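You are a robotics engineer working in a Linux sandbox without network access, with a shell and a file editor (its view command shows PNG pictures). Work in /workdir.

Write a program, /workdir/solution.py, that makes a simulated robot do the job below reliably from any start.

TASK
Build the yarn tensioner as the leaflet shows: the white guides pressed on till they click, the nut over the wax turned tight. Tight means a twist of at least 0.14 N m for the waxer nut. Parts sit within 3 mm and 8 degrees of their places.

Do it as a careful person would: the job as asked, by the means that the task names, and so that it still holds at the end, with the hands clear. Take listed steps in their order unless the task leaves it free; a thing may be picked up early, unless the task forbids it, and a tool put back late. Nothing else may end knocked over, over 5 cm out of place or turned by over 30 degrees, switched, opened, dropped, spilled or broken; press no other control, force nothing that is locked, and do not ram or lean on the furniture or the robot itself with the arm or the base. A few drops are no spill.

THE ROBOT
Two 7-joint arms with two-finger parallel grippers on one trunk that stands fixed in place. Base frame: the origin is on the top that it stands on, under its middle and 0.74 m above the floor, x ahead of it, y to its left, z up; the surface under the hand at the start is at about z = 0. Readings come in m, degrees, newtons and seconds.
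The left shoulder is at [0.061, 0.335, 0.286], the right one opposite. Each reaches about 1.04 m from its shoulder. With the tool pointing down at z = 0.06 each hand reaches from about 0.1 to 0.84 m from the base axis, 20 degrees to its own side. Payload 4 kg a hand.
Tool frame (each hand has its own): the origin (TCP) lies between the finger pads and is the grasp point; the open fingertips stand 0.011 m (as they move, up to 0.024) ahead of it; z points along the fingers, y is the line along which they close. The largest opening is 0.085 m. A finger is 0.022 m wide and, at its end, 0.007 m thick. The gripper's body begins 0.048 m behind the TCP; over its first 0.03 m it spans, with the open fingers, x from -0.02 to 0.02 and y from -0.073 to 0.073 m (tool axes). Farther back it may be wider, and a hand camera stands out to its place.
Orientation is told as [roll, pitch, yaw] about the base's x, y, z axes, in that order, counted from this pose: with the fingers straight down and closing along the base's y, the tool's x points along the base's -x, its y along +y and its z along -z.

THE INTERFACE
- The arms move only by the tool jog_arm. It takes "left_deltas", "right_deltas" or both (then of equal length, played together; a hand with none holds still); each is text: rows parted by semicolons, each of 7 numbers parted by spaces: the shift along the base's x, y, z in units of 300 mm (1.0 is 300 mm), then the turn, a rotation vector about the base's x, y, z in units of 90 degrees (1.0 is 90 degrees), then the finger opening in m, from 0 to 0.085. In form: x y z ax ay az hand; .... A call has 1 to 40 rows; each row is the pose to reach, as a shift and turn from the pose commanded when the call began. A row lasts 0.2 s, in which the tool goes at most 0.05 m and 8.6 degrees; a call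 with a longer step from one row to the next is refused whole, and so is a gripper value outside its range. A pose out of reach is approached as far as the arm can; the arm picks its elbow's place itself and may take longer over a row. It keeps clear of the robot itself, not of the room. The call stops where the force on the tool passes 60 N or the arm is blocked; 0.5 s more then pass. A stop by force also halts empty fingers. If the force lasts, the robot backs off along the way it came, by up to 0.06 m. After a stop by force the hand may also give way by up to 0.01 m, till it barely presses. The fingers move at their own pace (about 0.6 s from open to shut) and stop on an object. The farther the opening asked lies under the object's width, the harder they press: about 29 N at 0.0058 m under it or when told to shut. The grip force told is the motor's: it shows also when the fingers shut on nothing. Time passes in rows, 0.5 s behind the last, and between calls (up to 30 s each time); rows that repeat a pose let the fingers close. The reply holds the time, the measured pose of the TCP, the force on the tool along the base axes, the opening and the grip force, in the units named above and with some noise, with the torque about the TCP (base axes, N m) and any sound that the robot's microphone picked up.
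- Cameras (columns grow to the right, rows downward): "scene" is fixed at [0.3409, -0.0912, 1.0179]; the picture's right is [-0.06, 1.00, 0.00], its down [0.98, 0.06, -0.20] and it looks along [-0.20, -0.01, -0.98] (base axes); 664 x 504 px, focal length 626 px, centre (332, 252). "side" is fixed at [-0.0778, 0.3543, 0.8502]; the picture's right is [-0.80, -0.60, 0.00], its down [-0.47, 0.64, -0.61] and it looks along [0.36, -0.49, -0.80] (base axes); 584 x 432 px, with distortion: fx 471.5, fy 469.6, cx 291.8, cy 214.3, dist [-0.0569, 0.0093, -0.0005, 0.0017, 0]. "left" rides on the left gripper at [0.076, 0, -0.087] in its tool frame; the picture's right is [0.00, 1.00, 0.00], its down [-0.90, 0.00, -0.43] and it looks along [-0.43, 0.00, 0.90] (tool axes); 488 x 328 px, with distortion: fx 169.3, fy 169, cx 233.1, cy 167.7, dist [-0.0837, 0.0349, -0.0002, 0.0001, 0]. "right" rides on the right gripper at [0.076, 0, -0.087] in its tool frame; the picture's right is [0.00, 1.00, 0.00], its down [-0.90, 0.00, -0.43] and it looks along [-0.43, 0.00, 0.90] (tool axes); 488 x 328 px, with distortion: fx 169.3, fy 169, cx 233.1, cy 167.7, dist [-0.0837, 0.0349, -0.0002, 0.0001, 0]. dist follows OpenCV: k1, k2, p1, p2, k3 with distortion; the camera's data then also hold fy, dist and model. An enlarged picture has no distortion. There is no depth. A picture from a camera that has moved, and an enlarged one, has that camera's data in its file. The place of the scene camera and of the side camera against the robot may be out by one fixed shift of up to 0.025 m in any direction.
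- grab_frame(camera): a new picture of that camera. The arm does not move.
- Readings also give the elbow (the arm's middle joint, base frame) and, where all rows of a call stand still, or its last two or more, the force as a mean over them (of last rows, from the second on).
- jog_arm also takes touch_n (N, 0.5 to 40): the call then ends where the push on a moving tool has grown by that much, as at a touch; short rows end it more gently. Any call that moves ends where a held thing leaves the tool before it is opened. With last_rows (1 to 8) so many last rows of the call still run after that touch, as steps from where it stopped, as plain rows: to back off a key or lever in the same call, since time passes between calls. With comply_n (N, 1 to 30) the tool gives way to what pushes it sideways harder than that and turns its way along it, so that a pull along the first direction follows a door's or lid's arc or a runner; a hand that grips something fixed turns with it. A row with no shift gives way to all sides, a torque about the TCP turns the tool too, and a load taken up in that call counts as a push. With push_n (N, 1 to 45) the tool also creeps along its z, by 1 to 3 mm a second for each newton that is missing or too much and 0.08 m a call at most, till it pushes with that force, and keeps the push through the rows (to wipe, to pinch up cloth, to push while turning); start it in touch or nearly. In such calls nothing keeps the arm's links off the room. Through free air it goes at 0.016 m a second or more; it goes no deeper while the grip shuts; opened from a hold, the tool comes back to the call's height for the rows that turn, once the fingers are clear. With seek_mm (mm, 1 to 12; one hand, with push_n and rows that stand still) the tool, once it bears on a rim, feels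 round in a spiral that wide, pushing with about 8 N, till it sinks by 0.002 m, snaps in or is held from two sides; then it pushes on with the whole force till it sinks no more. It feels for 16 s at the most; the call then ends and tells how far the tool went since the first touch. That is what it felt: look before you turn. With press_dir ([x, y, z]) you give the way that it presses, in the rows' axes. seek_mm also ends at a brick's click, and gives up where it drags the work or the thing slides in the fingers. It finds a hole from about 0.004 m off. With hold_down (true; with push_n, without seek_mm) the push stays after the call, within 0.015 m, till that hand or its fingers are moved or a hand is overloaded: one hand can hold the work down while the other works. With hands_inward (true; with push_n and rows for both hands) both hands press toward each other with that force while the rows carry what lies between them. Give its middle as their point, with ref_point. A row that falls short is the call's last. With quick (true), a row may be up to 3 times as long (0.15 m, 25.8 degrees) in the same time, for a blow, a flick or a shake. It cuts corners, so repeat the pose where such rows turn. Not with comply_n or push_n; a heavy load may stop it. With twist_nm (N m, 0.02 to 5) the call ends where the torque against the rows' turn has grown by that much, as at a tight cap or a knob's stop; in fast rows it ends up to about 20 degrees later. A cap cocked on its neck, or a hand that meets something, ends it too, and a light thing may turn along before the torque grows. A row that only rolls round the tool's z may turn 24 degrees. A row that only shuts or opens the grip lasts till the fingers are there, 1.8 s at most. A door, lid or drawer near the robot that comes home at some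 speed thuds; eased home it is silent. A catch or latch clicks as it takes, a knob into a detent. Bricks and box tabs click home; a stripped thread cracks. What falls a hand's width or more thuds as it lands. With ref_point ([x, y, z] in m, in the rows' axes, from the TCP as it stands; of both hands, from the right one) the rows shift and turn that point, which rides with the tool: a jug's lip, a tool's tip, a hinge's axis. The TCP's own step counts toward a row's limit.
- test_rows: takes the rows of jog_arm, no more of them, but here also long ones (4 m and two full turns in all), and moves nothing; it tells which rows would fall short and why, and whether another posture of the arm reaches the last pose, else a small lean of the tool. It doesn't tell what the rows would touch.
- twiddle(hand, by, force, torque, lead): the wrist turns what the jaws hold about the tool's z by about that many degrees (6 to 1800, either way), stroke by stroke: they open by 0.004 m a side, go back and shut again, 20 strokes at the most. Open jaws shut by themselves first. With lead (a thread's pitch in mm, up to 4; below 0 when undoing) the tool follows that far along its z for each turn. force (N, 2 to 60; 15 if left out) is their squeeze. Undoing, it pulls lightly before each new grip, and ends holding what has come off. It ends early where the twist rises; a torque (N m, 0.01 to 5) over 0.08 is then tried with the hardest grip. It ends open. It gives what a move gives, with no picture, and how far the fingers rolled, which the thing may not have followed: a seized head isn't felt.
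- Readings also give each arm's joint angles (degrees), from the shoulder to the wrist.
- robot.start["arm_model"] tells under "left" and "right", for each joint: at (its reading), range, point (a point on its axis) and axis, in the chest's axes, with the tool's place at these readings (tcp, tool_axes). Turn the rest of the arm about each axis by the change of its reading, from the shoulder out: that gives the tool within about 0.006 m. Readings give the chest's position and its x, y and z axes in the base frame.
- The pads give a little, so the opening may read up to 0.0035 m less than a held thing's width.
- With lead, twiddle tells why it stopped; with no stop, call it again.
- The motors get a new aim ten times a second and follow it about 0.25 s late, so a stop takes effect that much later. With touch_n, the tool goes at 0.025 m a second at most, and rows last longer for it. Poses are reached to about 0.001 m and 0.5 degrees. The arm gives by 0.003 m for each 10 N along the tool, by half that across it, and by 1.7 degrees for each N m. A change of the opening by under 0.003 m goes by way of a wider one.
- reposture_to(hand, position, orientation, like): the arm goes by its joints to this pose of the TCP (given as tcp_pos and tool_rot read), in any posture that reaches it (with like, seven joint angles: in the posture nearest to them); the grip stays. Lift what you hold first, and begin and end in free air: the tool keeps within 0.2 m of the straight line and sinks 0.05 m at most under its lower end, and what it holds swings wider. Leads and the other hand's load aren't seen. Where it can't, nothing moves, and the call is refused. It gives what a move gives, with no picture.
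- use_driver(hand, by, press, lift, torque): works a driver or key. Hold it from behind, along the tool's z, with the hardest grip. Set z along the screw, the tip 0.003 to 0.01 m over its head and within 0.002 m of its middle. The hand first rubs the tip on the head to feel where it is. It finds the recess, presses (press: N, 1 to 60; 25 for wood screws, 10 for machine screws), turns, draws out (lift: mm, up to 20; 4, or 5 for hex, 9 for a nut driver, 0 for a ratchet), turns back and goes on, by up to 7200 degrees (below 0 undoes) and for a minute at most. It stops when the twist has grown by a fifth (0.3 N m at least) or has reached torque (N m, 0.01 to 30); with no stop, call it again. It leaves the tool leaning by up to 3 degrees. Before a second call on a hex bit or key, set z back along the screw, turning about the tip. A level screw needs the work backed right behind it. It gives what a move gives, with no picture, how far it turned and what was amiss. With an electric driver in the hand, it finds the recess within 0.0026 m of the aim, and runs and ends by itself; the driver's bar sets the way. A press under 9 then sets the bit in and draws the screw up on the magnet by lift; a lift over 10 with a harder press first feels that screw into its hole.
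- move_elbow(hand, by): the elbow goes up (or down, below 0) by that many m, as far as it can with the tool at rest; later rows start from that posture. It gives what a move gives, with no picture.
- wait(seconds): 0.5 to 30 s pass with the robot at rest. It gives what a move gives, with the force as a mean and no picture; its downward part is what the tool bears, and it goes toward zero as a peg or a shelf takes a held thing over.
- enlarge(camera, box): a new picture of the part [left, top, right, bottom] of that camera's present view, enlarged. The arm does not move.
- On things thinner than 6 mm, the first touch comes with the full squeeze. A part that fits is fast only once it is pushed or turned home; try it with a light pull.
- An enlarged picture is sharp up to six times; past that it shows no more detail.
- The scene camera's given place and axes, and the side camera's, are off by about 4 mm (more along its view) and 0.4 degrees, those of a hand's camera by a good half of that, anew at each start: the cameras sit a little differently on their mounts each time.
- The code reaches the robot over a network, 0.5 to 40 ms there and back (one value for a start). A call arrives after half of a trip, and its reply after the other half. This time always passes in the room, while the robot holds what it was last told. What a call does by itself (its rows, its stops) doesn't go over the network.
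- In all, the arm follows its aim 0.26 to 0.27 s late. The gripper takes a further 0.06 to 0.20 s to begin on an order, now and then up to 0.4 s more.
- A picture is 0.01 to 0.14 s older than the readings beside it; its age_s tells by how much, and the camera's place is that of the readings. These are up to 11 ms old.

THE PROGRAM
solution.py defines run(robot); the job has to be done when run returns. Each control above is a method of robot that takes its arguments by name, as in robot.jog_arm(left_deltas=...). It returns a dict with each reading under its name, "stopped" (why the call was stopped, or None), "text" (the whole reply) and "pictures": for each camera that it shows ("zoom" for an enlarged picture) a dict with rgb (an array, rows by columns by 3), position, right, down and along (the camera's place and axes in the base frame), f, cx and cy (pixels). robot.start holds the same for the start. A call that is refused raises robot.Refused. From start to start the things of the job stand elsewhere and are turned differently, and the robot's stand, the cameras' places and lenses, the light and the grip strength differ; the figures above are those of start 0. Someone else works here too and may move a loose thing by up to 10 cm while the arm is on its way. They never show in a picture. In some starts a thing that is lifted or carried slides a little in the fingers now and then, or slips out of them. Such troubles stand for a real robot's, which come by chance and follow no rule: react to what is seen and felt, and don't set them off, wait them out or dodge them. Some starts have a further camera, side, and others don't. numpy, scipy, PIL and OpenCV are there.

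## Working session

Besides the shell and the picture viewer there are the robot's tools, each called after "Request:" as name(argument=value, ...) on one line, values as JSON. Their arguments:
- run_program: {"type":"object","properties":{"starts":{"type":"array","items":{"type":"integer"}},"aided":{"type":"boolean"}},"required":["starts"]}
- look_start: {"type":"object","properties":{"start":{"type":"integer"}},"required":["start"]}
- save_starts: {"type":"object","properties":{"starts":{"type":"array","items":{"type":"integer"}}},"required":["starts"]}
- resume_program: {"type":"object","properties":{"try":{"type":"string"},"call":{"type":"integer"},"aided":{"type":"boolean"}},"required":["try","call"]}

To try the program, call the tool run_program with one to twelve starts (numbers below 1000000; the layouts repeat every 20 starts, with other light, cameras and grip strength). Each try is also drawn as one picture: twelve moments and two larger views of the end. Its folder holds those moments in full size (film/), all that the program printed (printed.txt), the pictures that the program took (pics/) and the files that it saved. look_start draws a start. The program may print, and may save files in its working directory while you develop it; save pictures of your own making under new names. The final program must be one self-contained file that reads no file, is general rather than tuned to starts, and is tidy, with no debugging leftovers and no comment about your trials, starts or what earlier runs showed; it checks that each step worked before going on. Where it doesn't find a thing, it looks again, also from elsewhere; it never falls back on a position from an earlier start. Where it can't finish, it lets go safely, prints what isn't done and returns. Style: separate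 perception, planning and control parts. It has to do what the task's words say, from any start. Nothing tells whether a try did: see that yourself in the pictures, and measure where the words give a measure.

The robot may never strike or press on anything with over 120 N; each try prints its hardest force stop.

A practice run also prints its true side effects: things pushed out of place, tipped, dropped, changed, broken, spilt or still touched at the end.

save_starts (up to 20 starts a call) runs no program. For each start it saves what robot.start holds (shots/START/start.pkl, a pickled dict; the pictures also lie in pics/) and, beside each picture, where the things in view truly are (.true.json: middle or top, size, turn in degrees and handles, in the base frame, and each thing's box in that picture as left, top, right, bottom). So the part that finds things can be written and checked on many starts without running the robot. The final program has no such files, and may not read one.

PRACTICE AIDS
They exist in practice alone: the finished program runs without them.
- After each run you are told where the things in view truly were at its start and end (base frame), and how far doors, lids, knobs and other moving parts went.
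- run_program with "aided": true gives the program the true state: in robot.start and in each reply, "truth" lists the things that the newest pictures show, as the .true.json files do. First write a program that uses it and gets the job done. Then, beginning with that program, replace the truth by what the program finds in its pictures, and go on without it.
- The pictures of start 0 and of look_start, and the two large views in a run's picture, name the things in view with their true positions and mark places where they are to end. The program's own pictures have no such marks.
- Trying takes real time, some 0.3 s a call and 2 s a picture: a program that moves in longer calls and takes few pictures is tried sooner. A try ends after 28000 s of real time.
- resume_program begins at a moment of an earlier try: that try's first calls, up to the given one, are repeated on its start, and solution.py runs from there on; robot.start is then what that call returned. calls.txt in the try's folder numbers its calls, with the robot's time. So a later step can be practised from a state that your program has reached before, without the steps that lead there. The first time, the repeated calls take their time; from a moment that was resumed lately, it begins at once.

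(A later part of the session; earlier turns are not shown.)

```bash
cd /workdir; ls; ls dev tmp runs; wc -l dev/*.py; cat dev/make.sh
```

```text
dev
pics
runs
shots
solution.py
start0
tmp
dev:
a_geometry.py
b_parts.py
b_shapes.py
base.py
c_kin.py
d_find.py
d_view.py
e_plan.py
ed.py
ex2.py
ex3.py
ex4.py
ex5.py
ex6.py
ex7.py
f_control.py
final.py
g_job.py
lab.py
make.sh
ortho.py
replay.py
shapefit.py
view.py
xbase.py
z_dev.py

runs:
002_start9
003_start9
004_start4
005_start0
005_start10
005_start15
005_start2
006_start1
006_start11
006_start12
006_start13
006_start14
006_start3
006_start4
006_start5
006_start6
006_start7
006_start8
006_start9
007_start4
008_start4
009_start1
009_start4
009_start5
010_start1
011_start20
011_start22
011_start26
011_start27
011_start29
011_start30
011_start31
011_start33
011_start35
011_start36
011_start37
011_start38
012_start1

tmp:
a.png
b.png
cal.pkl
cal2.pkl
dev_bak1
dev_bak2
held_011_start20.pkl
held_011_start22.pkl
held_011_start27.pkl
held_011_start29.pkl
held_011_start31.pkl
held_011_start36.pkl
held_011_start37.pkl
label.pkl
leafmaps.pkl
lint.py
nutexp.py
o1
o1.txt
o2
o2.txt
prof
replay.txt
resume.txt
t1.py
t10.py
t11.py
t12.py
t13.py
t14.py
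t15.py
t16.py
t17.py
t18.py
t19.py
t2.py
t20.py
t21.py
t22.py
t23.py
t3.py
t30.py
t31.py
t32.py
t33.py
t34.py
t35.py
t36.py
t37.py
t38.py
t39.py
t4.py
t5.py
t6.py
t7.py
t8.py
t9.py
v1.py
   102 dev/a_geometry.py
   253 dev/b_parts.py
   130 dev/b_shapes.py
    32 dev/base.py
    86 dev/c_kin.py
   399 dev/d_find.py
   165 dev/d_view.py
   368 dev/e_plan.py
     8 dev/ed.py
    15 dev/ex2.py
    39 dev/ex3.py
    38 dev/ex4.py
    44 dev/ex5.py
    23 dev/ex6.py
    29 dev/ex7.py
   188 dev/f_control.py
  2227 dev/final.py
   536 dev/g_job.py
    42 dev/lab.py
    19 dev/ortho.py
    23 dev/replay.py
    24 dev/shapefit.py
    22 dev/view.py
    53 dev/xbase.py
    87 dev/z_dev.py
  4952 total
#!/bin/bash
cd /workdir/dev; cat a_geometry.py b_shapes.py b_parts.py d_view.py d_find.py c_kin.py e_plan.py f_control.py g_job.py > final.py
if [ "$1" = final ]; then cp final.py ../solution.py; else cat final.py z_dev.py > ../solution.py; fi
python -c "import ast;ast.parse(open('/workdir/solution.py').read())"
```

```bash
cd /workdir/dev; cat a_geometry.py b_shapes.py b_parts.py
```

```text
"""Builds the yarn tensioner of the leaflet with a two-armed robot.

The file has five parts: the geometry of the job, perception (pictures to poses), planning
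(poses to collision-free motions), control (motions to robot calls) and the job itself.
Lengths are in m and angles in degrees, in the robot's base frame unless a name says otherwise.
"""
from contextlib import suppress
from dataclasses import dataclass, field
from functools import cached_property, lru_cache
from itertools import product

import cv2
import numpy as np
from numpy.lib.stride_tricks import sliding_window_view
from scipy.linalg import block_diag
from scipy.spatial.transform import Rotation

# ======================================================================================
# Geometry
# ======================================================================================

MM = 0.001
UP = np.array([0.0, 0.0, 1.0])
TOOL_DOWN = np.diag([-1.0, 1.0, -1.0])
HANDS = ("left", "right")


def unit(v):
    v = np.asarray(v, float)
    return v / np.maximum(np.linalg.norm(v, axis=-1, keepdims=True), 1e-12)


def turn(axis, degrees):
    """Rotation matrix (or a stack of them) about an axis."""
    return Rotation.from_rotvec(np.multiply.outer(np.radians(degrees), unit(axis))).as_matrix()


def turn_between(a, b):
    """The smallest rotation that takes direction a to direction b."""
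    axis = np.cross(a, b)
    if np.linalg.norm(axis) < 1e-9:
        axis = frame_about(a)[:, 0]
    return turn(axis, angle_between(a, b))


def angle_between(a, b):
    return np.degrees(np.arccos(np.clip(np.sum(unit(a) * unit(b), axis=-1), -1, 1)))


def turn_size(a, b):
    """The angle of the rotation between two orientations."""
    return np.degrees(Rotation.from_matrix(a @ np.swapaxes(b, -1, -2)).magnitude())


def heading(degrees):
    a = np.radians(degrees)
    return np.stack([np.cos(a), np.sin(a), np.zeros_like(a)], axis=-1)


def frame_about(z, x_hint=None):
    """A right-handed frame with the given z axis and its x axis nearest to the hint."""
    z = unit(z)
    if x_hint is None:
        x_hint = np.eye(3)[np.argmin(np.abs(z))]
    y = unit(np.cross(z, x_hint))
    return np.column_stack([np.cross(y, z), y, z])


@dataclass(frozen=True)
class Pose:
    """A rigid placement: position p and rotation matrix R."""
    p: np.ndarray
    R: np.ndarray

    def __matmul__(self, other):
        return Pose(self.p + self.R @ other.p, self.R @ other.R)

    def inverse(self):
        return Pose(-self.R.T @ self.p, self.R.T)

    def apply(self, points):
        return np.asarray(points) @ self.R.T + self.p

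    def local(self, points):
        return (np.asarray(points) - self.p) @ self.R

    def shifted(self, by):
        return Pose(self.p + by, self.R)

    @property
    def axis(self):
        return self.R[:, 2]


IDENTITY = Pose(np.zeros(3), np.eye(3))


def spun(degrees):
    """The pose that only turns about z."""
    return Pose(np.zeros(3), turn(UP, degrees))




class Block:
    """A box along its frame's axes, given by its x, y and z ranges in mm.

    crispness tells how much its edges count in a fit."""

    def __init__(self, x, y, z, crispness=1.0):
        self.crispness = crispness
        self.low, self.high = np.sort(np.array([x, y, z], float) * MM).T
        self.middle, self.half = (self.low + self.high) / 2, (self.high - self.low) / 2

    def distance(self, points):
        out = np.abs(points - self.middle) - self.half
        return np.linalg.norm(np.maximum(out, 0), axis=-1) + np.minimum(out.max(axis=-1), 0)

    def hides(self, points, eye, grown=-0.1 * MM):
        """Whether the box, grown a little, stands between each point and the eye."""
        ray = eye - points + 1e-12
        a, b = (self.low - grown - points) / ray, (self.high + grown - points) / ray
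        enter, leave = np.minimum(a, b).max(axis=-1), np.maximum(a, b).min(axis=-1)
        return (enter < leave) & (leave > 0) & (enter < 1) & (self.half.min() + grown > 0)

    def edges(self, eye, spacing):
        """Points on the box's edges, their directions and the length that each stands for."""
        for along in np.flatnonzero(self.half > 0):
            count = int(np.ceil(2 * self.half[along] / spacing))
            steps = (np.arange(count) + 0.5) / count * 2 - 1
            signs = [[0] if i == along or self.half[i] == 0 else [-1, 1] for i in range(3)]
            for corner in product(*signs):
                points = self.middle + self.half * (corner + np.outer(steps, np.eye(3)[along]))
                yield (points, np.tile(np.eye(3)[along], (count, 1)),
                       self.crispness * 2 * self.half[along] / count)

    def skin(self, spacing):
        """Points that cover the box's surface."""
        lines = [np.linspace(a, b, int(np.ceil((b - a) / spacing)) + 1)
                 for a, b in zip(self.low, self.high)]
        points = np.stack(np.meshgrid(*lines), axis=-1).reshape(-1, 3)
        return points[self.distance(points) > -1e-9]


class Lathe:
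    """A turned solid about an upright axis at x, from its (radius, height) outline in mm.

    The outline runs from the bottom's middle outward, up, and back in. Its corners show as lines
    in a picture, except for the plain ones, which show only against the background."""
    CELL = 0.2 * MM

    def __init__(self, outline, x=0.0, plain=()):
        self.outline, self.at = np.array(outline, float) * MM, np.array([x * MM, 0.0, 0.0])
        self.plain = plain
        self.radius = self.outline[:, 0].max()
        self.bottom, self.top = self.outline[:, 1].min(), self.outline[:, 1].max()
        cells = np.round((self.outline - [0, self.bottom]) / self.CELL).astype(np.int32)
        self.section = cv2.fillPoly(np.zeros(cells.max(axis=0)[::-1] + 2, np.uint8), [cells], 1)
        self.section = cv2.erode(np.pad(self.section, ((1, 1), (0, 0))), np.ones((3, 3), np.uint8))

    def distance(self, points):
        """Distance from the cylinder that just holds the solid."""
        local = points - self.at
        side = np.hypot(local[..., 0], local[..., 1]) - self.radius
        end = np.maximum(local[..., 2] - self.top, self.bottom - local[..., 2])
        return np.hypot(np.maximum(side, 0), np.maximum(end, 0)) + np.minimum(
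            np.maximum(side, end), 0)

    def hides(self, points, eye):
        """Whether the solid stands between each point and the eye."""
        middle = self.at + UP * (self.bottom + self.top) / 2
        size = np.hypot(self.radius, (self.top - self.bottom) / 2)
        ray, hidden = unit(eye - points), np.zeros(len(points), bool)
        nearest = np.sum((middle - points) * ray, axis=1)
        near = np.linalg.norm(points + ray * nearest[:, None] - middle, axis=1) < size
        steps = np.maximum(nearest[near, None] + np.arange(-size, size, 0.7 * MM), 0)
        x, y, z = np.moveaxis(points[near, None] - self.at + steps[..., None] * ray[near, None],
                              -1, 0)
        rows = np.clip((z - self.bottom) / self.CELL + 1.5, 0, self.section.shape[0] - 1)
        columns = np.minimum(np.hypot(x, y) / self.CELL + 0.5, self.section.shape[1] - 1)
        hidden[near] = self.section[rows.astype(int), columns.astype(int)].any(axis=1)
        return hidden

    def edges(self, eye, spacing):
        """Points on the creases and on the silhouette, as for a block."""
        eye = eye - self.at
        off, bearing = max(np.hypot(*eye[:2]), 1e-6), np.degrees(np.arctan2(eye[1], eye[0]))
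        runs = np.roll(self.outline, -1, axis=0) - self.outline
        normals = unit(runs[:, ::-1] * [1, -1])
        for i, (radius, z) in enumerate(self.outline):
            if radius == 0:
                continue
            count = 4 * int(np.ceil(np.pi * radius / spacing / 2))
            angles = (np.arange(count) + 0.5) * 360 / count
            facing = [n[0] * (off * np.cos(np.radians(angles)) - radius) + n[1] * (eye[2] - z) > 0
                      for n in (normals[i - 1], normals[i])]
            angles = bearing + angles[facing[0] ^ facing[1] if i in self.plain
                                      else facing[0] | facing[1]]
            yield (self.at + radius * heading(angles) + z * UP, heading(angles + 90),
                   2 * np.pi * radius / count)
            grazing = normals[i, 0] * radius + normals[i, 1] * (z - eye[2])
            if abs(grazing) < normals[i, 0] * off:
                count = int(np.ceil(np.linalg.norm(runs[i]) / spacing))
                r, h = (self.outline[i] + np.outer(np.arange(count) + 0.5, runs[i] / count)).T
                for side in (-1, 1):
                    out = heading(bearing + side * np.degrees(
                        np.arccos(grazing / (normals[i, 0] * off))))
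                    yield (self.at + np.outer(r, out) + np.outer(h, UP),
                           np.tile(unit(runs[i, 0] * out + runs[i, 1] * UP), (count, 1)),
                           np.linalg.norm(runs[i]) / count)


class Shape:
    """A rigid thing made of solids; spacing (mm) is how closely its edges are sampled."""

    def __init__(self, *solids, spacing):
        self.solids, self.spacing = solids, spacing * MM

    def distance(self, points):
        return np.min([solid.distance(points) for solid in self.solids], axis=0)

    def hides(self, points, eye):
        return np.any([solid.hides(points, eye) for solid in self.solids], axis=0)

    def edges(self, eye):
        """The edge points seen from the eye, their directions and their lengths as seen."""
        pieces = [piece for solid in self.solids for piece in solid.edges(eye, self.spacing)]
        points, directions = (np.concatenate([piece[i] for piece in pieces]) for i in (0, 1))
        lengths = np.concatenate([np.full(len(piece[0]), piece[2]) for piece in pieces])
        lengths *= np.linalg.norm(np.cross(directions, unit(eye - points)), axis=1)
        seen = ~self.hides(points, eye)
        return points[seen], directions[seen], lengths[seen]


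# ======================================================================================
# The things of the job
# ======================================================================================

@dataclass(frozen=True, eq=False)
class Kind:
    """A sort of part. Its frame lies in its middle, with z pointing up once it is in place.

    colour holds the mean and the spread of its lightness, redness and blueness against the bench;
    band is the stretch of its axis (mm) that is full width, for the pads to hold; mouth is the
    height (mm) at which its hole begins."""
    name: str
    outline: list
    colour: tuple
    band: tuple
    mouth: float
    reversible: bool = False
    plain: tuple = ()

    @cached_property
    def body(self):
        return Lathe(self.outline, plain=self.plain)

    @cached_property
    def shape(self):
        return Shape(self.body, spacing=1.5 if self.body.radius > 15 * MM else 1.0)

    @cached_property
    def skin(self):
        """Points that cover the part's surface."""
        corners = self.body.outline
        section = np.concatenate([
            np.linspace(a, b, int(np.linalg.norm(b - a) / (4 * MM)) + 1, endpoint=False)
            for a, b in zip(corners, np.roll(corners, -1, axis=0))])
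        around = heading(np.arange(0, 360, 15))
        return (section[:, :1, None] * around + section[:, 1:, None] * UP).reshape(-1, 3)

    @property
    def width(self):
        return 2 * self.body.radius


def ring(radius, height, bore, mouth, chamfer):
    """The outline of a ring that is alike at both ends."""
    h, lead = height / 2, mouth - bore
    half = [(bore, h - lead), (mouth, h), (radius - chamfer, h), (radius, h - chamfer)]
    return [(r, -z) for r, z in half] + half[::-1]


BRASS = ((-0.1, 0.17, -0.37), (0.35, 0.05, 0.11))
GUIDE = Kind("porcelain guide",
             [(3.3, -17), (4.2, -18), (8.8, -18), (9, -3), (7.3, -1.5), (6.7, 0.5), (7.3, 2.5),
              (9, 4), (9, 14.5), (8.4, 16.5), (6.8, 17.7), (5, 18), (0, 18), (0, -3), (3.3, -3)],
             ((0.36, 0.02, -0.01), (0.17, 0.03, 0.03)), (-17, 14.5), -18,
             plain=(4, 5, 6, 7, 8, 9, 10, 11, 14))
CUP = Kind("brass cup",
           [(3.55, -3.9), (4.15, -5), (19.1, -5), (19.95, -3.9), (19.85, 5), (17.9, 5),
            (17.9, -2.3), (4.2, -2.3), (3.55, -3.1)], BRASS, (-4, 5), -5)
DISC = Kind("steel disc", [(r, -z) for r, z in CUP.outline[::-1]],
            ((0.23, 0.0, 0.04), (0.27, 0.03, 0.045)), (-5, 4), 2.3)
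RED = Kind("red weight", ring(11, 15, 3.55, 4.4, 0.4),
           ((-0.12, 0.55, -0.01), (0.18, 0.12, 0.04)), (-7, 7), -7.5, reversible=True)
BLUE = Kind("blue weight", ring(11, 23, 3.55, 4.4, 0.4),
            ((-0.1, -0.15, 0.35), (0.18, 0.04, 0.07)), (-11, 11), -11.5, reversible=True)
WAX = Kind("wax roll", [(0, -9), (18.2, -9), (19, -8), (19, 8), (18.2, 9), (0, 9)],
           ((0.25, 0.1, -0.37), (0.2, 0.025, 0.06)), (-8, 8), -9, reversible=True)
COVER = Kind("wax cover", ring(17, 10, 6.75, 7.7, 0.45),
             ((-0.48, 0.01, 0.05), (0.15, 0.025, 0.03)), (-4.5, 4.5), -5, reversible=True)
NUT = Kind("waxer nut", [(3.45, -6.3), (4.3, -7.5), (8, -7.5), (8, -3), (12.95, -3), (12.95, 7.5),
                         (4.3, 7.5), (3.45, 6.3)], BRASS, (-3, 7.5), -7.5)
KINDS = (GUIDE, DISC, CUP, RED, BLUE, WAX, COVER, NUT)
FASTENED = (GUIDE, NUT)
WAX_HOLE = Shape(*(Block((-half, half), (-half, half), (z, z))
                   for half, z in ((5.8, 9.0), (4.85, 8.0))), spacing=0.5)

# The bed's frame lies on the bench under its middle, with x toward the waxer; sizes in mm.
PLATE = 16.0
FAR_PIN, OUTER_POST, MIDDLE_POST, WAXER, NEAR_PIN = -121.05, -62.1, 3.0, 67.1, 122.1
PIN_TIP, POST_TIP, STUD_TIP = 35.0, 64.0, 61.5


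def round_post(x, boss, tip):
    return (Lathe([(0, PLATE), (11, PLATE), (11, boss), (0, boss)], x),
            Lathe([(0, boss), (3, boss), (3, tip - 3), (1.2, tip), (0, tip)], x, plain=(1, 2)))


BED = Shape(Block((-139.6, 139.6), (-39.8, 39.8), (2, 13.6), 0.3),
            Block((-70.1, 10.1), (-35.7, -26.3), (16.3, 16.3), 2.0),
            *round_post(FAR_PIN, 20, PIN_TIP), *round_post(NEAR_PIN, 20, PIN_TIP),
            *round_post(OUTER_POST, 27, POST_TIP), *round_post(MIDDLE_POST, 27, POST_TIP),
            Lathe([(0, PLATE), (16, PLATE), (16, 26.8), (0, 26.8)], WAXER),
            Block((WAXER - 4.5, WAXER + 4.5), (-4.5, 4.5), (26.8, 53)),
            Lathe([(0, 53), (2.8, 53), (2.8, 60), (2, STUD_TIP), (0, STUD_TIP)], WAXER,
                  plain=(1, 2)), spacing=3.0)
BED_PLATE = Block((-140, 140), (-40, 40), (0, PLATE))
BOARD = Block((-90, 90), (-125, 125), (0, 9))
BED_COLOUR = ((-0.34, -0.095, -0.01), (0.15, 0.035, 0.03))
BOARD_COLOUR = ((-0.09, -0.08, 0.12), (0.2, 0.03, 0.035))
PAPER_COLOUR = ((0.55, 0.02, 0.01), (0.2, 0.04, 0.04))


@dataclass(frozen=True, eq=False)
class Seat:
    """The place of a part on the bed: its middle, and the tip of the post it goes over (mm)."""
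    kind: Kind
    where: str
    x: float
    height: float
    tip: float

    def __str__(self):
        return f"the {self.kind.name} on the {self.where}"

    @property
    def pose(self):
        return Pose(np.array([self.x, 0, self.height]) * MM, np.eye(3))

    @cached_property
    def solid(self):
        return Lathe([(r, z + self.height) for r, z in self.kind.outline], self.x, self.kind.plain)

    @property
    def travel(self):
        """How far the part goes down from where its hole meets the tip."""
        return (self.tip - self.height - self.kind.mouth) * MM


STEPS = (Seat(GUIDE, "pin by the outer post", FAR_PIN, 38.0, PIN_TIP),
         Seat(GUIDE, "pin by the waxer", NEAR_PIN, 38.0, PIN_TIP),
         Seat(DISC, "outer post", OUTER_POST, 24.7, POST_TIP),
         Seat(DISC, "middle post", MIDDLE_POST, 24.7, POST_TIP),
         Seat(CUP, "outer post", OUTER_POST, 34.7, POST_TIP),
         Seat(CUP, "middle post", MIDDLE_POST, 34.7, POST_TIP),
         Seat(RED, "outer post", OUTER_POST, 39.9, POST_TIP),
         Seat(BLUE, "middle post", MIDDLE_POST, 43.9, POST_TIP),
         Seat(WAX, "square post", WAXER, 36.0, STUD_TIP),
         Seat(COVER, "square post", WAXER, 50.0, STUD_TIP),
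         Seat(NUT, "waxer's stud", WAXER, 62.5, STUD_TIP))

# The leaflet's frame lies in the middle of its lower edge, with y away from the robot.
LEAFLET_HEM = Block((-210, 210), (0, 10), (0, 0))
LEAFLET_LEAN = Pose(np.zeros(3), turn([1, 0, 0], -28))
LEAFLET = Block((-215, 215), (0, 250), (0, 305))
WALLS = (Block((216, 999), (-999, 999), (0, 999)), Block((-999, 999), (-999, -630), (0, 999)),
         Block((-34, 999), (-999, 999), (740, 999)))
BENCH = Block((-999, 1999), (-1999, 1999), (-99, 0))
MAST = (Lathe([(0, 0), (52, 0), (52, 80), (0, 80)]), Block((-40, 72), (-32, 32), (70, 115)),
        Lathe([(0, 0), (30, 0), (30, 1100), (0, 1100)]))
ARM_FOOT = Lathe([(0, 0), (52, 0), (52, 335), (0, 335)])

HAND_BODY = (Block((-36, 36), (-38, 38), (-135, -80)), Block((30, 105), (-16, 16), (-125, -80)),
             Block((0, 92), (-50, 50), (-162, -133)))
OPEN = 0.085


def fingertip(opening):
    """How far the fingertips stand ahead of the TCP."""
    return np.interp(opening, [0.02, 0.04, 0.06, OPEN], [0.0239, 0.0224, 0.0187, 0.0109])


def finger_blocks(opening):
    """The pads, the fingers and their linkage in the tool frame."""
    gap, tip = opening / 2 / MM, fingertip(opening) / MM
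    parts = [(11, gap, gap + 7.5, tip - 38, tip), (8, gap + 7, gap + 15, tip - 40, tip - 4),
             (20, gap, gap + 31, tip - 62, tip - 40), (20, 0, 58 + 0.36 * gap, -95, tip - 62)]
    return [Block((-x, x), (side * inner, side * outer), (back, front))
            for x, inner, outer, back, front in parts for side in (-1, 1)]


def clearance(obstacles, clouds, radii=0.0, enough=0.03):
    """How far each cloud of balls stays from the obstacles, told up to enough.

    Obstacles are (solid, pose, gap) triples; their gaps are counted as part of them."""
    middles = clouds.mean(axis=1)
    sizes = np.max(np.linalg.norm(clouds - middles[:, None], axis=2) + radii, axis=1)
    least = np.zeros(len(clouds)) + enough
    for solid, pose, gap in obstacles:
        near = solid.distance(pose.local(middles)) - sizes - gap < least
        if near.any():
            distances = solid.distance(pose.local(clouds[near])) - radii - gap
            least[near] = np.minimum(least[near], distances.min(axis=1))
    return least


@dataclass(eq=False)
class Part:
    """A part at a pose; credibility tells, from 0 to about 1, how well pictures bore it out."""
    kind: Kind
    pose: Pose
    credibility: float = 0.0

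    @property
    def skin(self):
        return self.pose.apply(self.kind.skin)

    def overlaps(self, other):
        core = self.pose.apply(0.6 * self.kind.skin)
        return other.kind.body.distance(other.pose.local(core)).min() < 0


@dataclass
class Scene:
    """What is known of the bench: where things lie, and which seats of the bed are filled."""
    feet: list
    leaflet: Pose = None
    bed: Pose = None
    boards: list = field(default_factory=list)
    loose: list = field(default_factory=list)
    built: list = field(default_factory=list)
    failed_grasps: list = field(default_factory=list)

    def missing(self, kind):
        """How many parts of a kind are neither built in nor known to lie somewhere."""
        return (sum(seat.kind is kind for seat in STEPS)
                - sum(thing.kind is kind for thing in self.built + self.loose))

    def on_bench(self, point):
        return point[0] > -0.04 and point[1] - self.leaflet.p[1] < 0.65

    def slabs(self):
        return [(BOARD, pose) for pose in self.boards] + [(BED_PLATE, self.bed)] * bool(self.bed)

    def resting(self, kind, pose):
        """The pose raised or lowered till the part just touches the bench, a board or the bed."""
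        skin = pose.apply(0.98 * kind.skin)
        ground = np.zeros(len(skin))
        for block, at in self.slabs():
            over = np.all(np.abs(at.local(skin)[:, :2]) < block.half[:2], axis=1)
            ground[over] = np.maximum(ground[over], block.high[2])
        return pose.shifted(UP * np.max(ground - skin[:, 2]))

    def room(self):
        """The obstacles that are large and never move."""
        solids = [(solid, IDENTITY) for solid in MAST] + [(ARM_FOOT, at) for at in self.feet]
        if self.leaflet:
            solids += [(LEAFLET, self.leaflet @ LEAFLET_LEAN)]
            solids += [(wall, IDENTITY.shifted(self.leaflet.p)) for wall in WALLS]
        return [(solid, pose, 10 * MM) for solid, pose in solids]

    def ground(self):
        return [(solid, pose, 1.3 * MM) for solid, pose in [(BENCH, IDENTITY)] + self.slabs()]

    def bed_shape(self, but=None):
        """The bed with what has been built on it."""
        return Shape(*BED.solids, *(seat.solid for seat in self.built if seat is not but),
                     spacing=BED.spacing / MM)

    def obstacles(self, but=None):
        posts = self.bed_shape().solids[2:] if self.bed else ()
        return (self.room() + self.ground() + [(solid, self.bed, 1.0 * MM) for solid in posts]
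                + [(part.kind.body, part.pose, 2.5 * MM) for part in self.loose if part is not but])
```

```bash
cd /workdir/dev; cat c_kin.py e_plan.py
```

```text
# ======================================================================================
# Planning
# ======================================================================================

ROW_TURN, TRAVEL_STEP, CARRY_STEP = 7.5, 0.04, 0.025
YAW_STEP, LONGEST_STROKE = 15, 10
PITCHES = (0, 12, -12, 22, -22, 32, -32, 45, -45, 60, -60, 75, 90, 105, 120, -120, 135)
LET_GO_PLAY = 9 * MM
HOVER, LIFT, SIGHTING = 0.055, 0.05, 0.04
ROUTE_GAPS = (14 * MM, 7 * MM, 3 * MM)
STEEPEST_TILT = 66
LEAST_MARGINS = np.array([10, 5, 10, 2, 10, 4, 25])
EASY_MARGINS = np.array([30, 25, 30, 10, 30, 20, 70])


class Kinematics:
    """One arm as a ball shoulder, a hinged elbow and a ball wrist; all methods take stacks."""

    def __init__(self, model, chest):
        placed, points, axes = Pose(np.array(chest, float), np.eye(3)), [], []
        for point, axis, reading in zip(model["point"], model["axis"], model["at"]):
            points.append(placed.apply(point))
            axes.append(placed.R @ axis)
            R = turn(axis, -reading)
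            placed = placed @ Pose(point - R @ point, R)
        heights = [points[1][2], points[3][2], points[5][2], placed.apply(model["tcp"])[2]]
        self.upper, self.fore, self.hand = np.diff(heights)
        self.shoulder = np.array([*points[0][:2], heights[0]])
        self.sign = np.sign([axis[1] + axis[2] for axis in axes])
        self.limits = np.array(model["range"], float)
        self.limits[4] = -90, 90  # Beyond this, inverse() turns the wrist over.
        self.flange = placed.R @ np.array(model["tool_axes"]).T

    @staticmethod
    def _chain(angles):
        R = np.eye(3)
        for i, angle in enumerate(angles):
            R = R @ turn([0, 1, 0] if i % 2 else UP, angle)
        return R

    def forward(self, joints):
        """Elbow, wrist, tool position and tool rotation for rows of joint angles."""
        a = (np.atleast_2d(joints) * self.sign).T
        elbow = self.shoulder + self.upper * self._chain(a[:2])[:, :, 2]
        wrist = elbow + self.fore * self._chain(a[:4])[:, :, 2]
        R = self._chain(a)
        return elbow, wrist, wrist + self.hand * R[:, :, 2], R @ self.flange

    def inverse(self, p, R, swivel=0.0):
        """Joint angles with the elbow up, swung out by swivel; NaN where out of reach."""
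        p, R = np.reshape(p, (-1, 3)), np.reshape(R, (-1, 3, 3))
        span = p - self.hand * R[:, :, 2] - self.shoulder
        length, along = np.linalg.norm(span, axis=1), unit(span)
        bend = (length ** 2 - self.upper ** 2 - self.fore ** 2) / (2 * self.upper * self.fore)
        lift = np.arccos(np.clip((self.upper ** 2 + length ** 2 - self.fore ** 2)
                                 / (2 * self.upper * length), -1, 1))[:, None]
        above = unit(UP - along * along[:, 2:])
        swing = np.reshape(np.radians(swivel), (-1, 1))
        out = np.cos(swing) * above + np.sin(swing) * np.cross(along, above)
        upper = np.cos(lift) * along + np.sin(lift) * out
        a1, a2 = self._aim(upper, along)
        fore = np.einsum("nij,ni->nj", self._chain([a1, a2]), span - self.upper * upper)
        a3 = np.degrees(np.arctan2(fore[:, 1], fore[:, 0]))
        a4 = np.degrees(np.arccos(np.clip(bend, -1, 1)))
        rest = np.swapaxes(self._chain([a1, a2, a3, a4]), 1, 2) @ R @ self.flange.T
        a5, a6 = self._aim(rest[:, :, 2], np.array([[1.0, 0, 0]]))
        rest = np.swapaxes(self._chain([a5, a6]), 1, 2) @ rest
        a7 = np.degrees(np.arctan2(rest[:, 1, 0], rest[:, 0, 0]))
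        joints = np.column_stack([a1, a2, a3, a4, a5, a6, a7]) * self.sign
        joints[np.abs(bend) > 1] = np.nan
        return joints

    @staticmethod
    def _aim(direction, ahead):
        """Pan and tilt that point a z axis along direction, panning toward ahead."""
        side = np.where(np.sum(direction[:, :2] * ahead[:, :2], axis=1) < 0, -1.0, 1.0)
        return (np.degrees(np.arctan2(side * direction[:, 1], side * direction[:, 0])),
                side * np.degrees(np.arccos(np.clip(direction[:, 2], -1, 1))))

    def margin(self, joints):
        """Each joint's distance from its nearer limit, negative where out of reach."""
        gaps = np.minimum(joints - self.limits[:, 0], self.limits[:, 1] - joints)
        return np.nan_to_num(gaps, nan=-180.0)



def facing(yaw, lean=0.0):
    """The tool pointing down with its camera toward yaw; lean lifts the camera's side."""
    return turn(UP, yaw) @ turn([0, 1, 0], -lean) @ np.diag([1.0, -1.0, -1.0])


def between(start, goal, step):
    """Poses on the straight way to goal, at most step apart, without start."""
    twist = twist_between(start, goal)
    count = int(max(1, np.ceil(np.linalg.norm(twist[:3]) / step - 1e-6),
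                    np.ceil(np.degrees(np.linalg.norm(twist[3:])) / ROW_TURN)))
    return [nudged(start, twist * (i + 1) / count) for i in range(count)]


@lru_cache(maxsize=None)
def holds(kind, pitch):
    """The ways for the pads to hold a part across its width, pitched so far off its axis.

    They are (cost, tool pose in the part's frame) pairs, best first; the pads close along y."""
    low, high = np.array(kind.band) * MM
    band, tip = np.outer(np.linspace(low, high, 61), UP), fingertip(kind.width)
    R, way, found = facing(0, pitch), np.sign(pitch) or 1.0, []
    corners = np.array([[-11 * MM, 0, tip], [11 * MM, 0, tip]]) @ R.T
    span = np.ptp(corners[:, 0])
    reaches = {span / 2, span - 4 * MM, kind.body.radius - 1.7 * MM, 6 * MM} if pitch else {span / 2}
    for reach, height in product(reaches, (1.5, 2.2, 3, 4.5, 6, 7, 8.5, 11, 15, 20)):
        tool = Pose(np.array([way * (reach - np.max(way * corners[:, 0])), 0,
                              kind.body.bottom + height * MM - corners[:, 2].min()]), R)
        x, _, z = tool.local(band).T
        covered = (np.abs(x) < 10.5 * MM) & (z < tip) & (z > tip - 37 * MM)
        length = covered.mean() * (high - low)
        if length > 5.4 * MM:
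            found.append((16 * MM / min(length, 20 * MM) + 60 * abs(x[covered].mean())
                          - 5 * height * MM, tool))
    return sorted(found, key=lambda hold: hold[0])


@lru_cache(maxsize=None)
def hand_skin(opening):
    """Points on the fingers and on the rest of the hand, in the tool frame."""
    blocks = finger_blocks(opening)
    return (np.concatenate([block.skin(5.6 * MM) for block in blocks[:4]]),
            np.concatenate([block.skin(12 * MM) for block in (*blocks[4:], *HAND_BODY)]))


def above(height):
    """The function that raises a tool pose."""
    return lambda tool: tool.shifted(UP * height)


def before(distance):
    """The function that draws a grasp back the way that the hand comes to it."""
    return lambda tool: tool.shifted(unit(UP - tool.axis) * distance)


def too_flat(tools):
    """Infinite for each tool pose that leans too far to work with, else zero."""
    return np.where(angle_between([tool.axis for tool in tools], -UP) > STEEPEST_TILT, np.inf, 0.0)


def about(axis, degrees, sink=0.0):
    """The motion that turns clockwise about the upright line through a point, and sinks."""
    return Pose(axis - UP * sink, turn(UP, -degrees)) @ IDENTITY.shifted(-axis)


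@dataclass
class Transfer:
    """One hand's way to take a part and put it elsewhere.

    grasp is the tool's pose in the part's frame; goal is the tool's pose as the part is let go."""
    hand: str
    part: Part
    grasp: Pose
    opening: float
    goal: Pose
    cost: float


class Planner:
    """Finds poses and routes for one arm that keep clear of the scene and of the parked arm."""

    def __init__(self, kinematics, scene):
        self.kinematics, self.scene, self.neighbour = kinematics, scene, []
        outward = np.sign(kinematics.shoulder[1]) * np.arange(75, -16, -15)
        poses = [Pose(kinematics.shoulder * [1, 1, 0] + 0.2 * heading(way) + 0.44 * UP, facing(way))
                 for way in outward]
        self.park = poses[np.argmax(self.room_for(poses, OPEN, scene.room()))]

    def parked_body(self):
        """The arm at its parking place, as obstacles for the other one."""
        elbow, wrist, _, _ = (row[0] for row in self.kinematics.forward(self.joints([self.park])))
        solids = [(block, self.park) for block in (*finger_blocks(OPEN), *HAND_BODY)]
        for a, b in ((self.kinematics.shoulder, elbow), (elbow, wrist), (wrist, self.park.p)):
            end = np.linalg.norm(b - a) / MM + (45 if b is not self.park.p else -130)
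            solids.append((Lathe([(0, -45), (50, -45), (50, end), (0, end)]),
                           Pose(a, frame_about(b - a))))
        return [(solid, pose, 15 * MM) for solid, pose in solids]

    def joints(self, tools):
        return self.kinematics.inverse([tool.p for tool in tools], [tool.R for tool in tools])

    def strain(self, tools):
        """How awkward each tool pose is for the arm; infinite where it is out of reach."""
        margins = self.kinematics.margin(self.joints(tools))
        strain = np.maximum(1 - margins / EASY_MARGINS, 0).sum(axis=1)
        return np.where(np.all(margins > LEAST_MARGINS, axis=1), strain, np.inf)

    def room_for(self, tools, opening, obstacles, load=None):
        """The clearance of the arm, its hand and its load at each tool pose."""
        elbow, wrist, p, R = self.kinematics.forward(self.joints(tools))
        obstacles, (fingers, body) = obstacles + self.neighbour, hand_skin(round(opening, 3))
        upper = self.kinematics.shoulder * 0.6 + elbow * 0.4
        links = np.concatenate([np.linspace(a, b, 10, axis=1) for a, b in (
            (upper, elbow), (elbow, wrist), (wrist, p - 0.17 * R[:, :, 2]))], axis=1)
        least = clearance(obstacles, links, 45 * MM)
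        for cloud, radius in [(fingers, 0.0), (body, 3 * MM)] + (
                [(load.skin[::2], 0.0)] if load else []):
            least = clearance(obstacles, p[:, None] + cloud @ np.swapaxes(R, 1, 2), radius, least)
        return least

    def _best(self, tools, costs, ways, obstacles, limit=np.inf, slack=0.0):
        """The index and cost of the cheapest tool pose whose ways are all free, or None.

        Each way is a function that gives a pose for a tool pose, and the opening there; slack is
        how much of the obstacles' gaps may be used up."""
        costs = costs + self.strain(tools)
        order = [i for i in np.argsort(costs) if costs[i] < limit]
        for batch in np.split(np.array(order, int), [2, 8, 24]):
            for way, opening in ways:
                if len(batch):
                    batch = batch[np.isfinite(self.strain([way(tools[i]) for i in batch]))]
                if len(batch):
                    batch = batch[self.room_for([way(tools[i]) for i in batch], opening,
                                                obstacles) > -slack]
            if len(batch):
                return batch[0], costs[batch[0]]
        return None

    def take(self, part, grasps, limit=np.inf):
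        """The best of these grasps (tool poses in the part's frame), as (index, cost, opening)."""
        pose = self.scene.resting(part.kind, part.pose)
        pose = pose if abs(pose.p[2] - part.pose.p[2]) < 4.5 * MM else part.pose
        tools, width = [pose @ grasp for grasp in grasps], part.kind.width
        axes = np.array([tool.R[2, 1:] for tool in tools])
        costs = 2.5 * (1 + axes[:, 1]) + 1.5 * np.abs(axes[:, 0]) + too_flat(tools)
        for failed in self.scene.failed_grasps:
            if np.linalg.norm(failed.p - pose.p) < 0.035:
                costs += 2.0 * (np.abs([tool.R[:, 1] @ failed.R[:, 1] for tool in tools]) > 0.9)
        tips = np.array(list(product((-11 * MM, 11 * MM), (-width / 2, width / 2),
                                     [fingertip(width)])))
        costs[clearance(self.scene.ground(), np.array([t.apply(tips) for t in tools])) < 0] = np.inf
        for play, extra in ((16 * MM, 0.0), (7 * MM, 0.5)):
            ways = [(above(0), width), (above(LIFT), width)] + [
                (before(back), width + play) for back in (0, 0.012, 0.028, HOVER)]
            best = self._best(tools, costs + extra, ways, self.scene.obstacles(but=part), limit)
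            if best:
                return *best, width + play
        return None

    def put(self, kind, tools, rise, slack):
        """The best of these tool poses for letting a part go, with its cost, or None.

        The hand comes straight down from rise above, and leaves the same way."""
        ways = [(above(0), kind.width)] + [(above(height), kind.width + LET_GO_PLAY)
                                           for height in (0, 0.015, 0.04, rise)]
        best = self._best(tools, too_flat(tools), ways, self.scene.obstacles(), slack=slack)
        return best and (tools[best[0]], best[1])

    def turning(self, seat, tool, slack):
        """Tool poses clockwise round the seated nut from this one, and how awkward each is."""
        axis = (self.scene.bed @ seat.pose).p
        tools = [about(axis, yaw) @ tool for yaw in range(0, 360, YAW_STEP)]
        strain = self.strain(tools) + too_flat(tools)
        strain += self.strain([tool.shifted(UP * (seat.travel + HOVER)) for tool in tools])
        free = np.flatnonzero(np.isfinite(strain))
        if len(free):
            gaps = self.room_for([tools[i] for i in free], NUT.width + LET_GO_PLAY,
                                 self.scene.obstacles())
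            strain[free[gaps < 1 * MM - slack]] = np.inf
        return tools, strain

    def free_turn(self, seat, tool):
        """How many degrees of a stroke the hand has room for, from this pose at the seated nut."""
        strain = self.turning(seat, tool, 3 * MM)[1][1:LONGEST_STROKE + 1]
        return YAW_STEP * int(np.cumprod(np.isfinite(strain)).sum())

    def fitting(self, seat, held, slack=0.0):
        """The tool pose that sets a held part (in the tool frame) in its seat, and its cost.

        For the nut it is the pose from which the best stroke begins. Loose-fitting parts may be
        let go a little above their seats."""
        home = self.scene.bed @ seat.pose
        if seat.kind is NUT:
            tools, strain = self.turning(seat, home @ held.inverse(), slack)
            cost, first = min((np.roll(strain, -i)[:steps + 1].mean() + 12 / steps, i)
                              for i in range(len(tools)) for steps in range(3, LONGEST_STROKE + 1))
            return (tools[first], cost) if np.isfinite(cost) else None
        yaws = np.arange(0, 360, 90 if seat.kind is WAX else YAW_STEP)
        for drop in (0.0,) if seat.kind is GUIDE else sorted({0.6 * MM, 2.5 * MM, 3 * slack} - {0}):
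            tools = [(home @ spun(yaw) @ held.inverse()).shifted(UP * drop) for yaw in yaws]
            best = self.put(seat.kind, tools, seat.travel + SIGHTING, slack * (seat.kind is GUIDE))
            if best:
                return best[0], best[1] + 150 * drop
        return None

    def setting_down(self, kind, held, rest, slack=0.0):
        """The tool pose that sets a held part down along the axis of rest, and its cost."""
        level = Pose(held.p, frame_about(held.axis, np.cross([0, 1, 0], held.axis)))
        return self.put(kind, [rest @ spun(spin) @ level.inverse()
                               for spin in np.arange(0, 360, 2 * YAW_STEP)], HOVER, slack)

    def transfer(self, hand, part, placing, limit=np.inf):
        """The cheapest way to take a part and let it go as placing(held pose) finds, or None."""
        kind, best = part.kind, None
        flips = [IDENTITY]
        if kind.reversible and part.pose.axis[2] < 0.5:
            flips.append(Pose(np.zeros(3), turn([1, 0, 0], 180)))
        for pitch, flip in product(PITCHES, flips):
            pose, options = part.pose @ flip, holds(kind, pitch)
            slant = abs(pitch) / 20 + 0.3 * (pitch < 0)
            if not options or slant + options[0][0] >= limit:
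                continue
            level = np.cross(UP, pose.axis) if abs(pose.axis[2]) < 0.995 else pose.R[:, 1]
            first = np.degrees(np.arctan2(-level @ pose.R[:, 0], level @ pose.R[:, 1]))
            spins = [flip @ spun(first + spin) for spin in np.arange(0, 360, YAW_STEP)]
            clear = options[0][1].shifted(-options[0][1].axis * 0.02)
            taken = self.take(part, [spin @ clear for spin in spins], limit - slant - options[0][0])
            if not taken or kind is not WAX and not placing(self, clear.inverse()):
                continue
            for cost, hold in options:
                found = self._transfer_by(part, spins, hold, placing, limit - slant - cost)
                if found:
                    limit = slant + cost + found[3]
                    best = Transfer(hand, part, *found[:3], limit)
                    break
        return best

    def _transfer_by(self, part, spins, hold, placing, limit):
        """Grasp, opening, goal and cost for one hold; the wax roll's spin counts at both ends."""
        spins = list(spins)
        for _ in range(6 if part.kind is WAX else 1):
            taken = spins and self.take(part, [spin @ hold for spin in spins], limit)
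            if not taken:
                break
            spin = spins.pop(taken[0])
            placed = placing(self, hold.inverse() @ Pose(np.zeros(3), frame_about(
                UP, spin.R[0] if part.kind is WAX else [1, 0, 0])))
            if placed and taken[1] + placed[1] < limit and all(
                    self.route(self.park, stop, taken[2], gaps=ROUTE_GAPS[-1:]) for stop in (
                        before(HOVER)(part.pose @ spin @ hold), above(HOVER)(placed[0]))):
                return spin @ hold, taken[2], placed[0], taken[1] + placed[1]
        return None

    def viewpoint(self, camera, point, distance, start, wish):
        """The tool pose that best aims the camera (given in the tool frame) at a point.

        wish tells how much it costs to look from each direction. Returns (pose, cost) or None."""
        tools = [Pose(point - R @ (camera.p + distance * camera.axis), R)
                 for yaw, lean in product(range(0, 360, 20), (-30, -15, 0, 15, 30, 50, 70))
                 for R in [facing(yaw, lean)]]
        costs = wish(-np.array([tool.R @ camera.axis for tool in tools]))
        costs += np.nan_to_num(np.abs(self.joints(tools) - self.joints([start])).max(axis=1)) / 300
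        best = self._best(tools, costs, [(above(-0.012), OPEN), (above(0), OPEN)],
                          self.scene.obstacles())
        return best and (tools[best[0]], best[1])

    def route(self, start, goal, opening, load=None, gaps=ROUTE_GAPS):
        """Tool poses, a row apart, on a free way between two poses; None if there is none."""
        obstacles = self.scene.obstacles()
        ends = self.room_for([start, goal], opening, obstacles, load)
        outward = np.sign(self.kinematics.shoulder[1])
        detours = [Pose(np.array([0.33, outward * y, 0.3]), facing(0)) for y in (0.3, 0.1)]
        for gap, detour, height in product(gaps, [[]] + [[pose] for pose in detours],
                                           (0.0, 0.1, 0.14, 0.2, 0.27, 0.34)):
            raised = [pose.shifted(UP * max(height - pose.p[2], 0)) for pose in (start, goal)]
            stops = self.joints([start, raised[0], *detour, raised[1], goal])
            if np.isnan(stops).any():
                continue
            path = [pose for a, b in zip(stops, stops[1:])
                    for pose in self._leg(a, b, CARRY_STEP if load else TRAVEL_STEP)]
            if self._is_free([start] + path, ends, gap, opening, obstacles, load):
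                return path
        return None

    def _leg(self, start, goal, step):
        """Tool poses along the straight way between two sets of joint angles, then a pause."""
        _, _, p, R = self.kinematics.forward(np.linspace(start, goal, 60))
        rows = np.maximum(np.linalg.norm(np.diff(p, axis=0), axis=1) / step,
                          turn_size(R[1:], R[:-1]) / ROW_TURN)
        rows = np.concatenate([[0], np.cumsum(rows)])
        marks = np.linspace(0, rows[-1], int(np.ceil(rows[-1] - 1e-3)) + 1)[1:]
        shares = np.interp(marks, rows, np.linspace(0, 1, 60))
        if not len(shares):
            return []
        _, _, p, R = self.kinematics.forward(start + np.outer([*shares, 1.0], goal - start))
        return [Pose(*pair) for pair in zip(p, R)]

    def _is_free(self, path, ends, gap, opening, obstacles, load):
        """Whether a path keeps a gap; near its ends, as much room as they have is enough."""
        poses = path[:1] + [pose for a, b in zip(path, path[1:])
                            for pose in (nudged(a, twist_between(a, b) / 2), b)]
        if np.isnan(self.joints(poses)).any():
            return False
        steps = [np.linalg.norm(twist_between(a, b) * [1, 1, 1, 0.1, 0.1, 0.1])
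                 for a, b in zip(poses, poses[1:])]
        gone = np.concatenate([[0], np.cumsum(steps)])
        wanted = np.minimum(ends[0] + 0.12 * gone, ends[1] + 0.12 * (gone[-1] - gone))
        wanted = np.minimum(wanted, gap) - 1.5 * MM
        return all((self.room_for(poses[i::4], opening, obstacles, load) > wanted[i::4]).all()
                   for i in range(min(4, len(poses))))


def planners_for(arms, scene):
    planners = {hand: Planner(arms[hand].kinematics, scene) for hand in HANDS}
    for hand, other in (HANDS, HANDS[::-1]):
        planners[hand].neighbour = planners[other].parked_body()
    return planners


def free_spots(scene, near):
    """Level places with room for a part, within reach of both arms, nearest to a point first."""
    spots = np.array([[x, y, 0.0] for x, y in product(np.arange(0.2, 0.5, 0.025),
                                                      np.arange(-0.3, 0.31, 0.025))])
    things = [item for item in scene.obstacles() if item[0] not in (BENCH, BOARD)]
    room = clearance(things, spots[:, None] + UP * 0.012, enough=0.08)
    for board in scene.boards:
        edge = np.abs(board.local(spots)[:, :2]) - BOARD.half[:2]
        room[np.abs(edge.max(axis=1)) < 0.035] = 0
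    costs = np.linalg.norm((spots - near)[:, :2], axis=1) + 5 * (0.08 - room) + np.abs(spots[:, 1])
    chosen = []
    for i in np.argsort(costs):
        if room[i] > 0.04 and all(np.linalg.norm(spots[i] - spot) > 0.07 for spot in chosen):
            chosen.append(spots[i])
    return chosen[:5]


def resting_places(scene, kind, near):
    """Poses in which a part can be left on a free spot: upright first, then on its side."""
    spots = free_spots(scene, near)
    poses = [IDENTITY.shifted(spot) for spot in spots]
    poses += [Pose(spot, frame_about(heading(way), UP))
              for spot, way in product(spots[:2], (90, -90, 135, -135, 45, -45))]
    return [scene.resting(kind, pose) for pose in poses]


def cheapest_transfer(planners, part, placing, active):
    """The cheapest transfer of either arm; the active one keeps the job if it is nearly as good."""
    own = planners[active].transfer(active, part, placing)
    other = HANDS[1 - HANDS.index(active)]
    return planners[other].transfer(other, part, placing, own.cost - 0.3 if own else np.inf) or own


def plan_fitting(planners, part, seat, active):
    """A transfer that takes the part straight to its seat, or None."""
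    return cheapest_transfer(planners, part, lambda planner, held: planner.fitting(seat, held),
                             active)


def plan_relay(planners, part, seat, active):
    """A transfer that sets the part down where it can be taken to its seat from, or None."""
    scene, kind = planners[active].scene, part.kind
    for rest in resting_places(scene, kind, (part.pose.p + (scene.bed @ seat.pose).p) / 2):
        found = cheapest_transfer(
            planners, part, lambda planner, held: planner.setting_down(kind, held, rest), active)
        if found and plan_fitting(planners, Part(kind, rest), seat, active):
            return found
    return None
```

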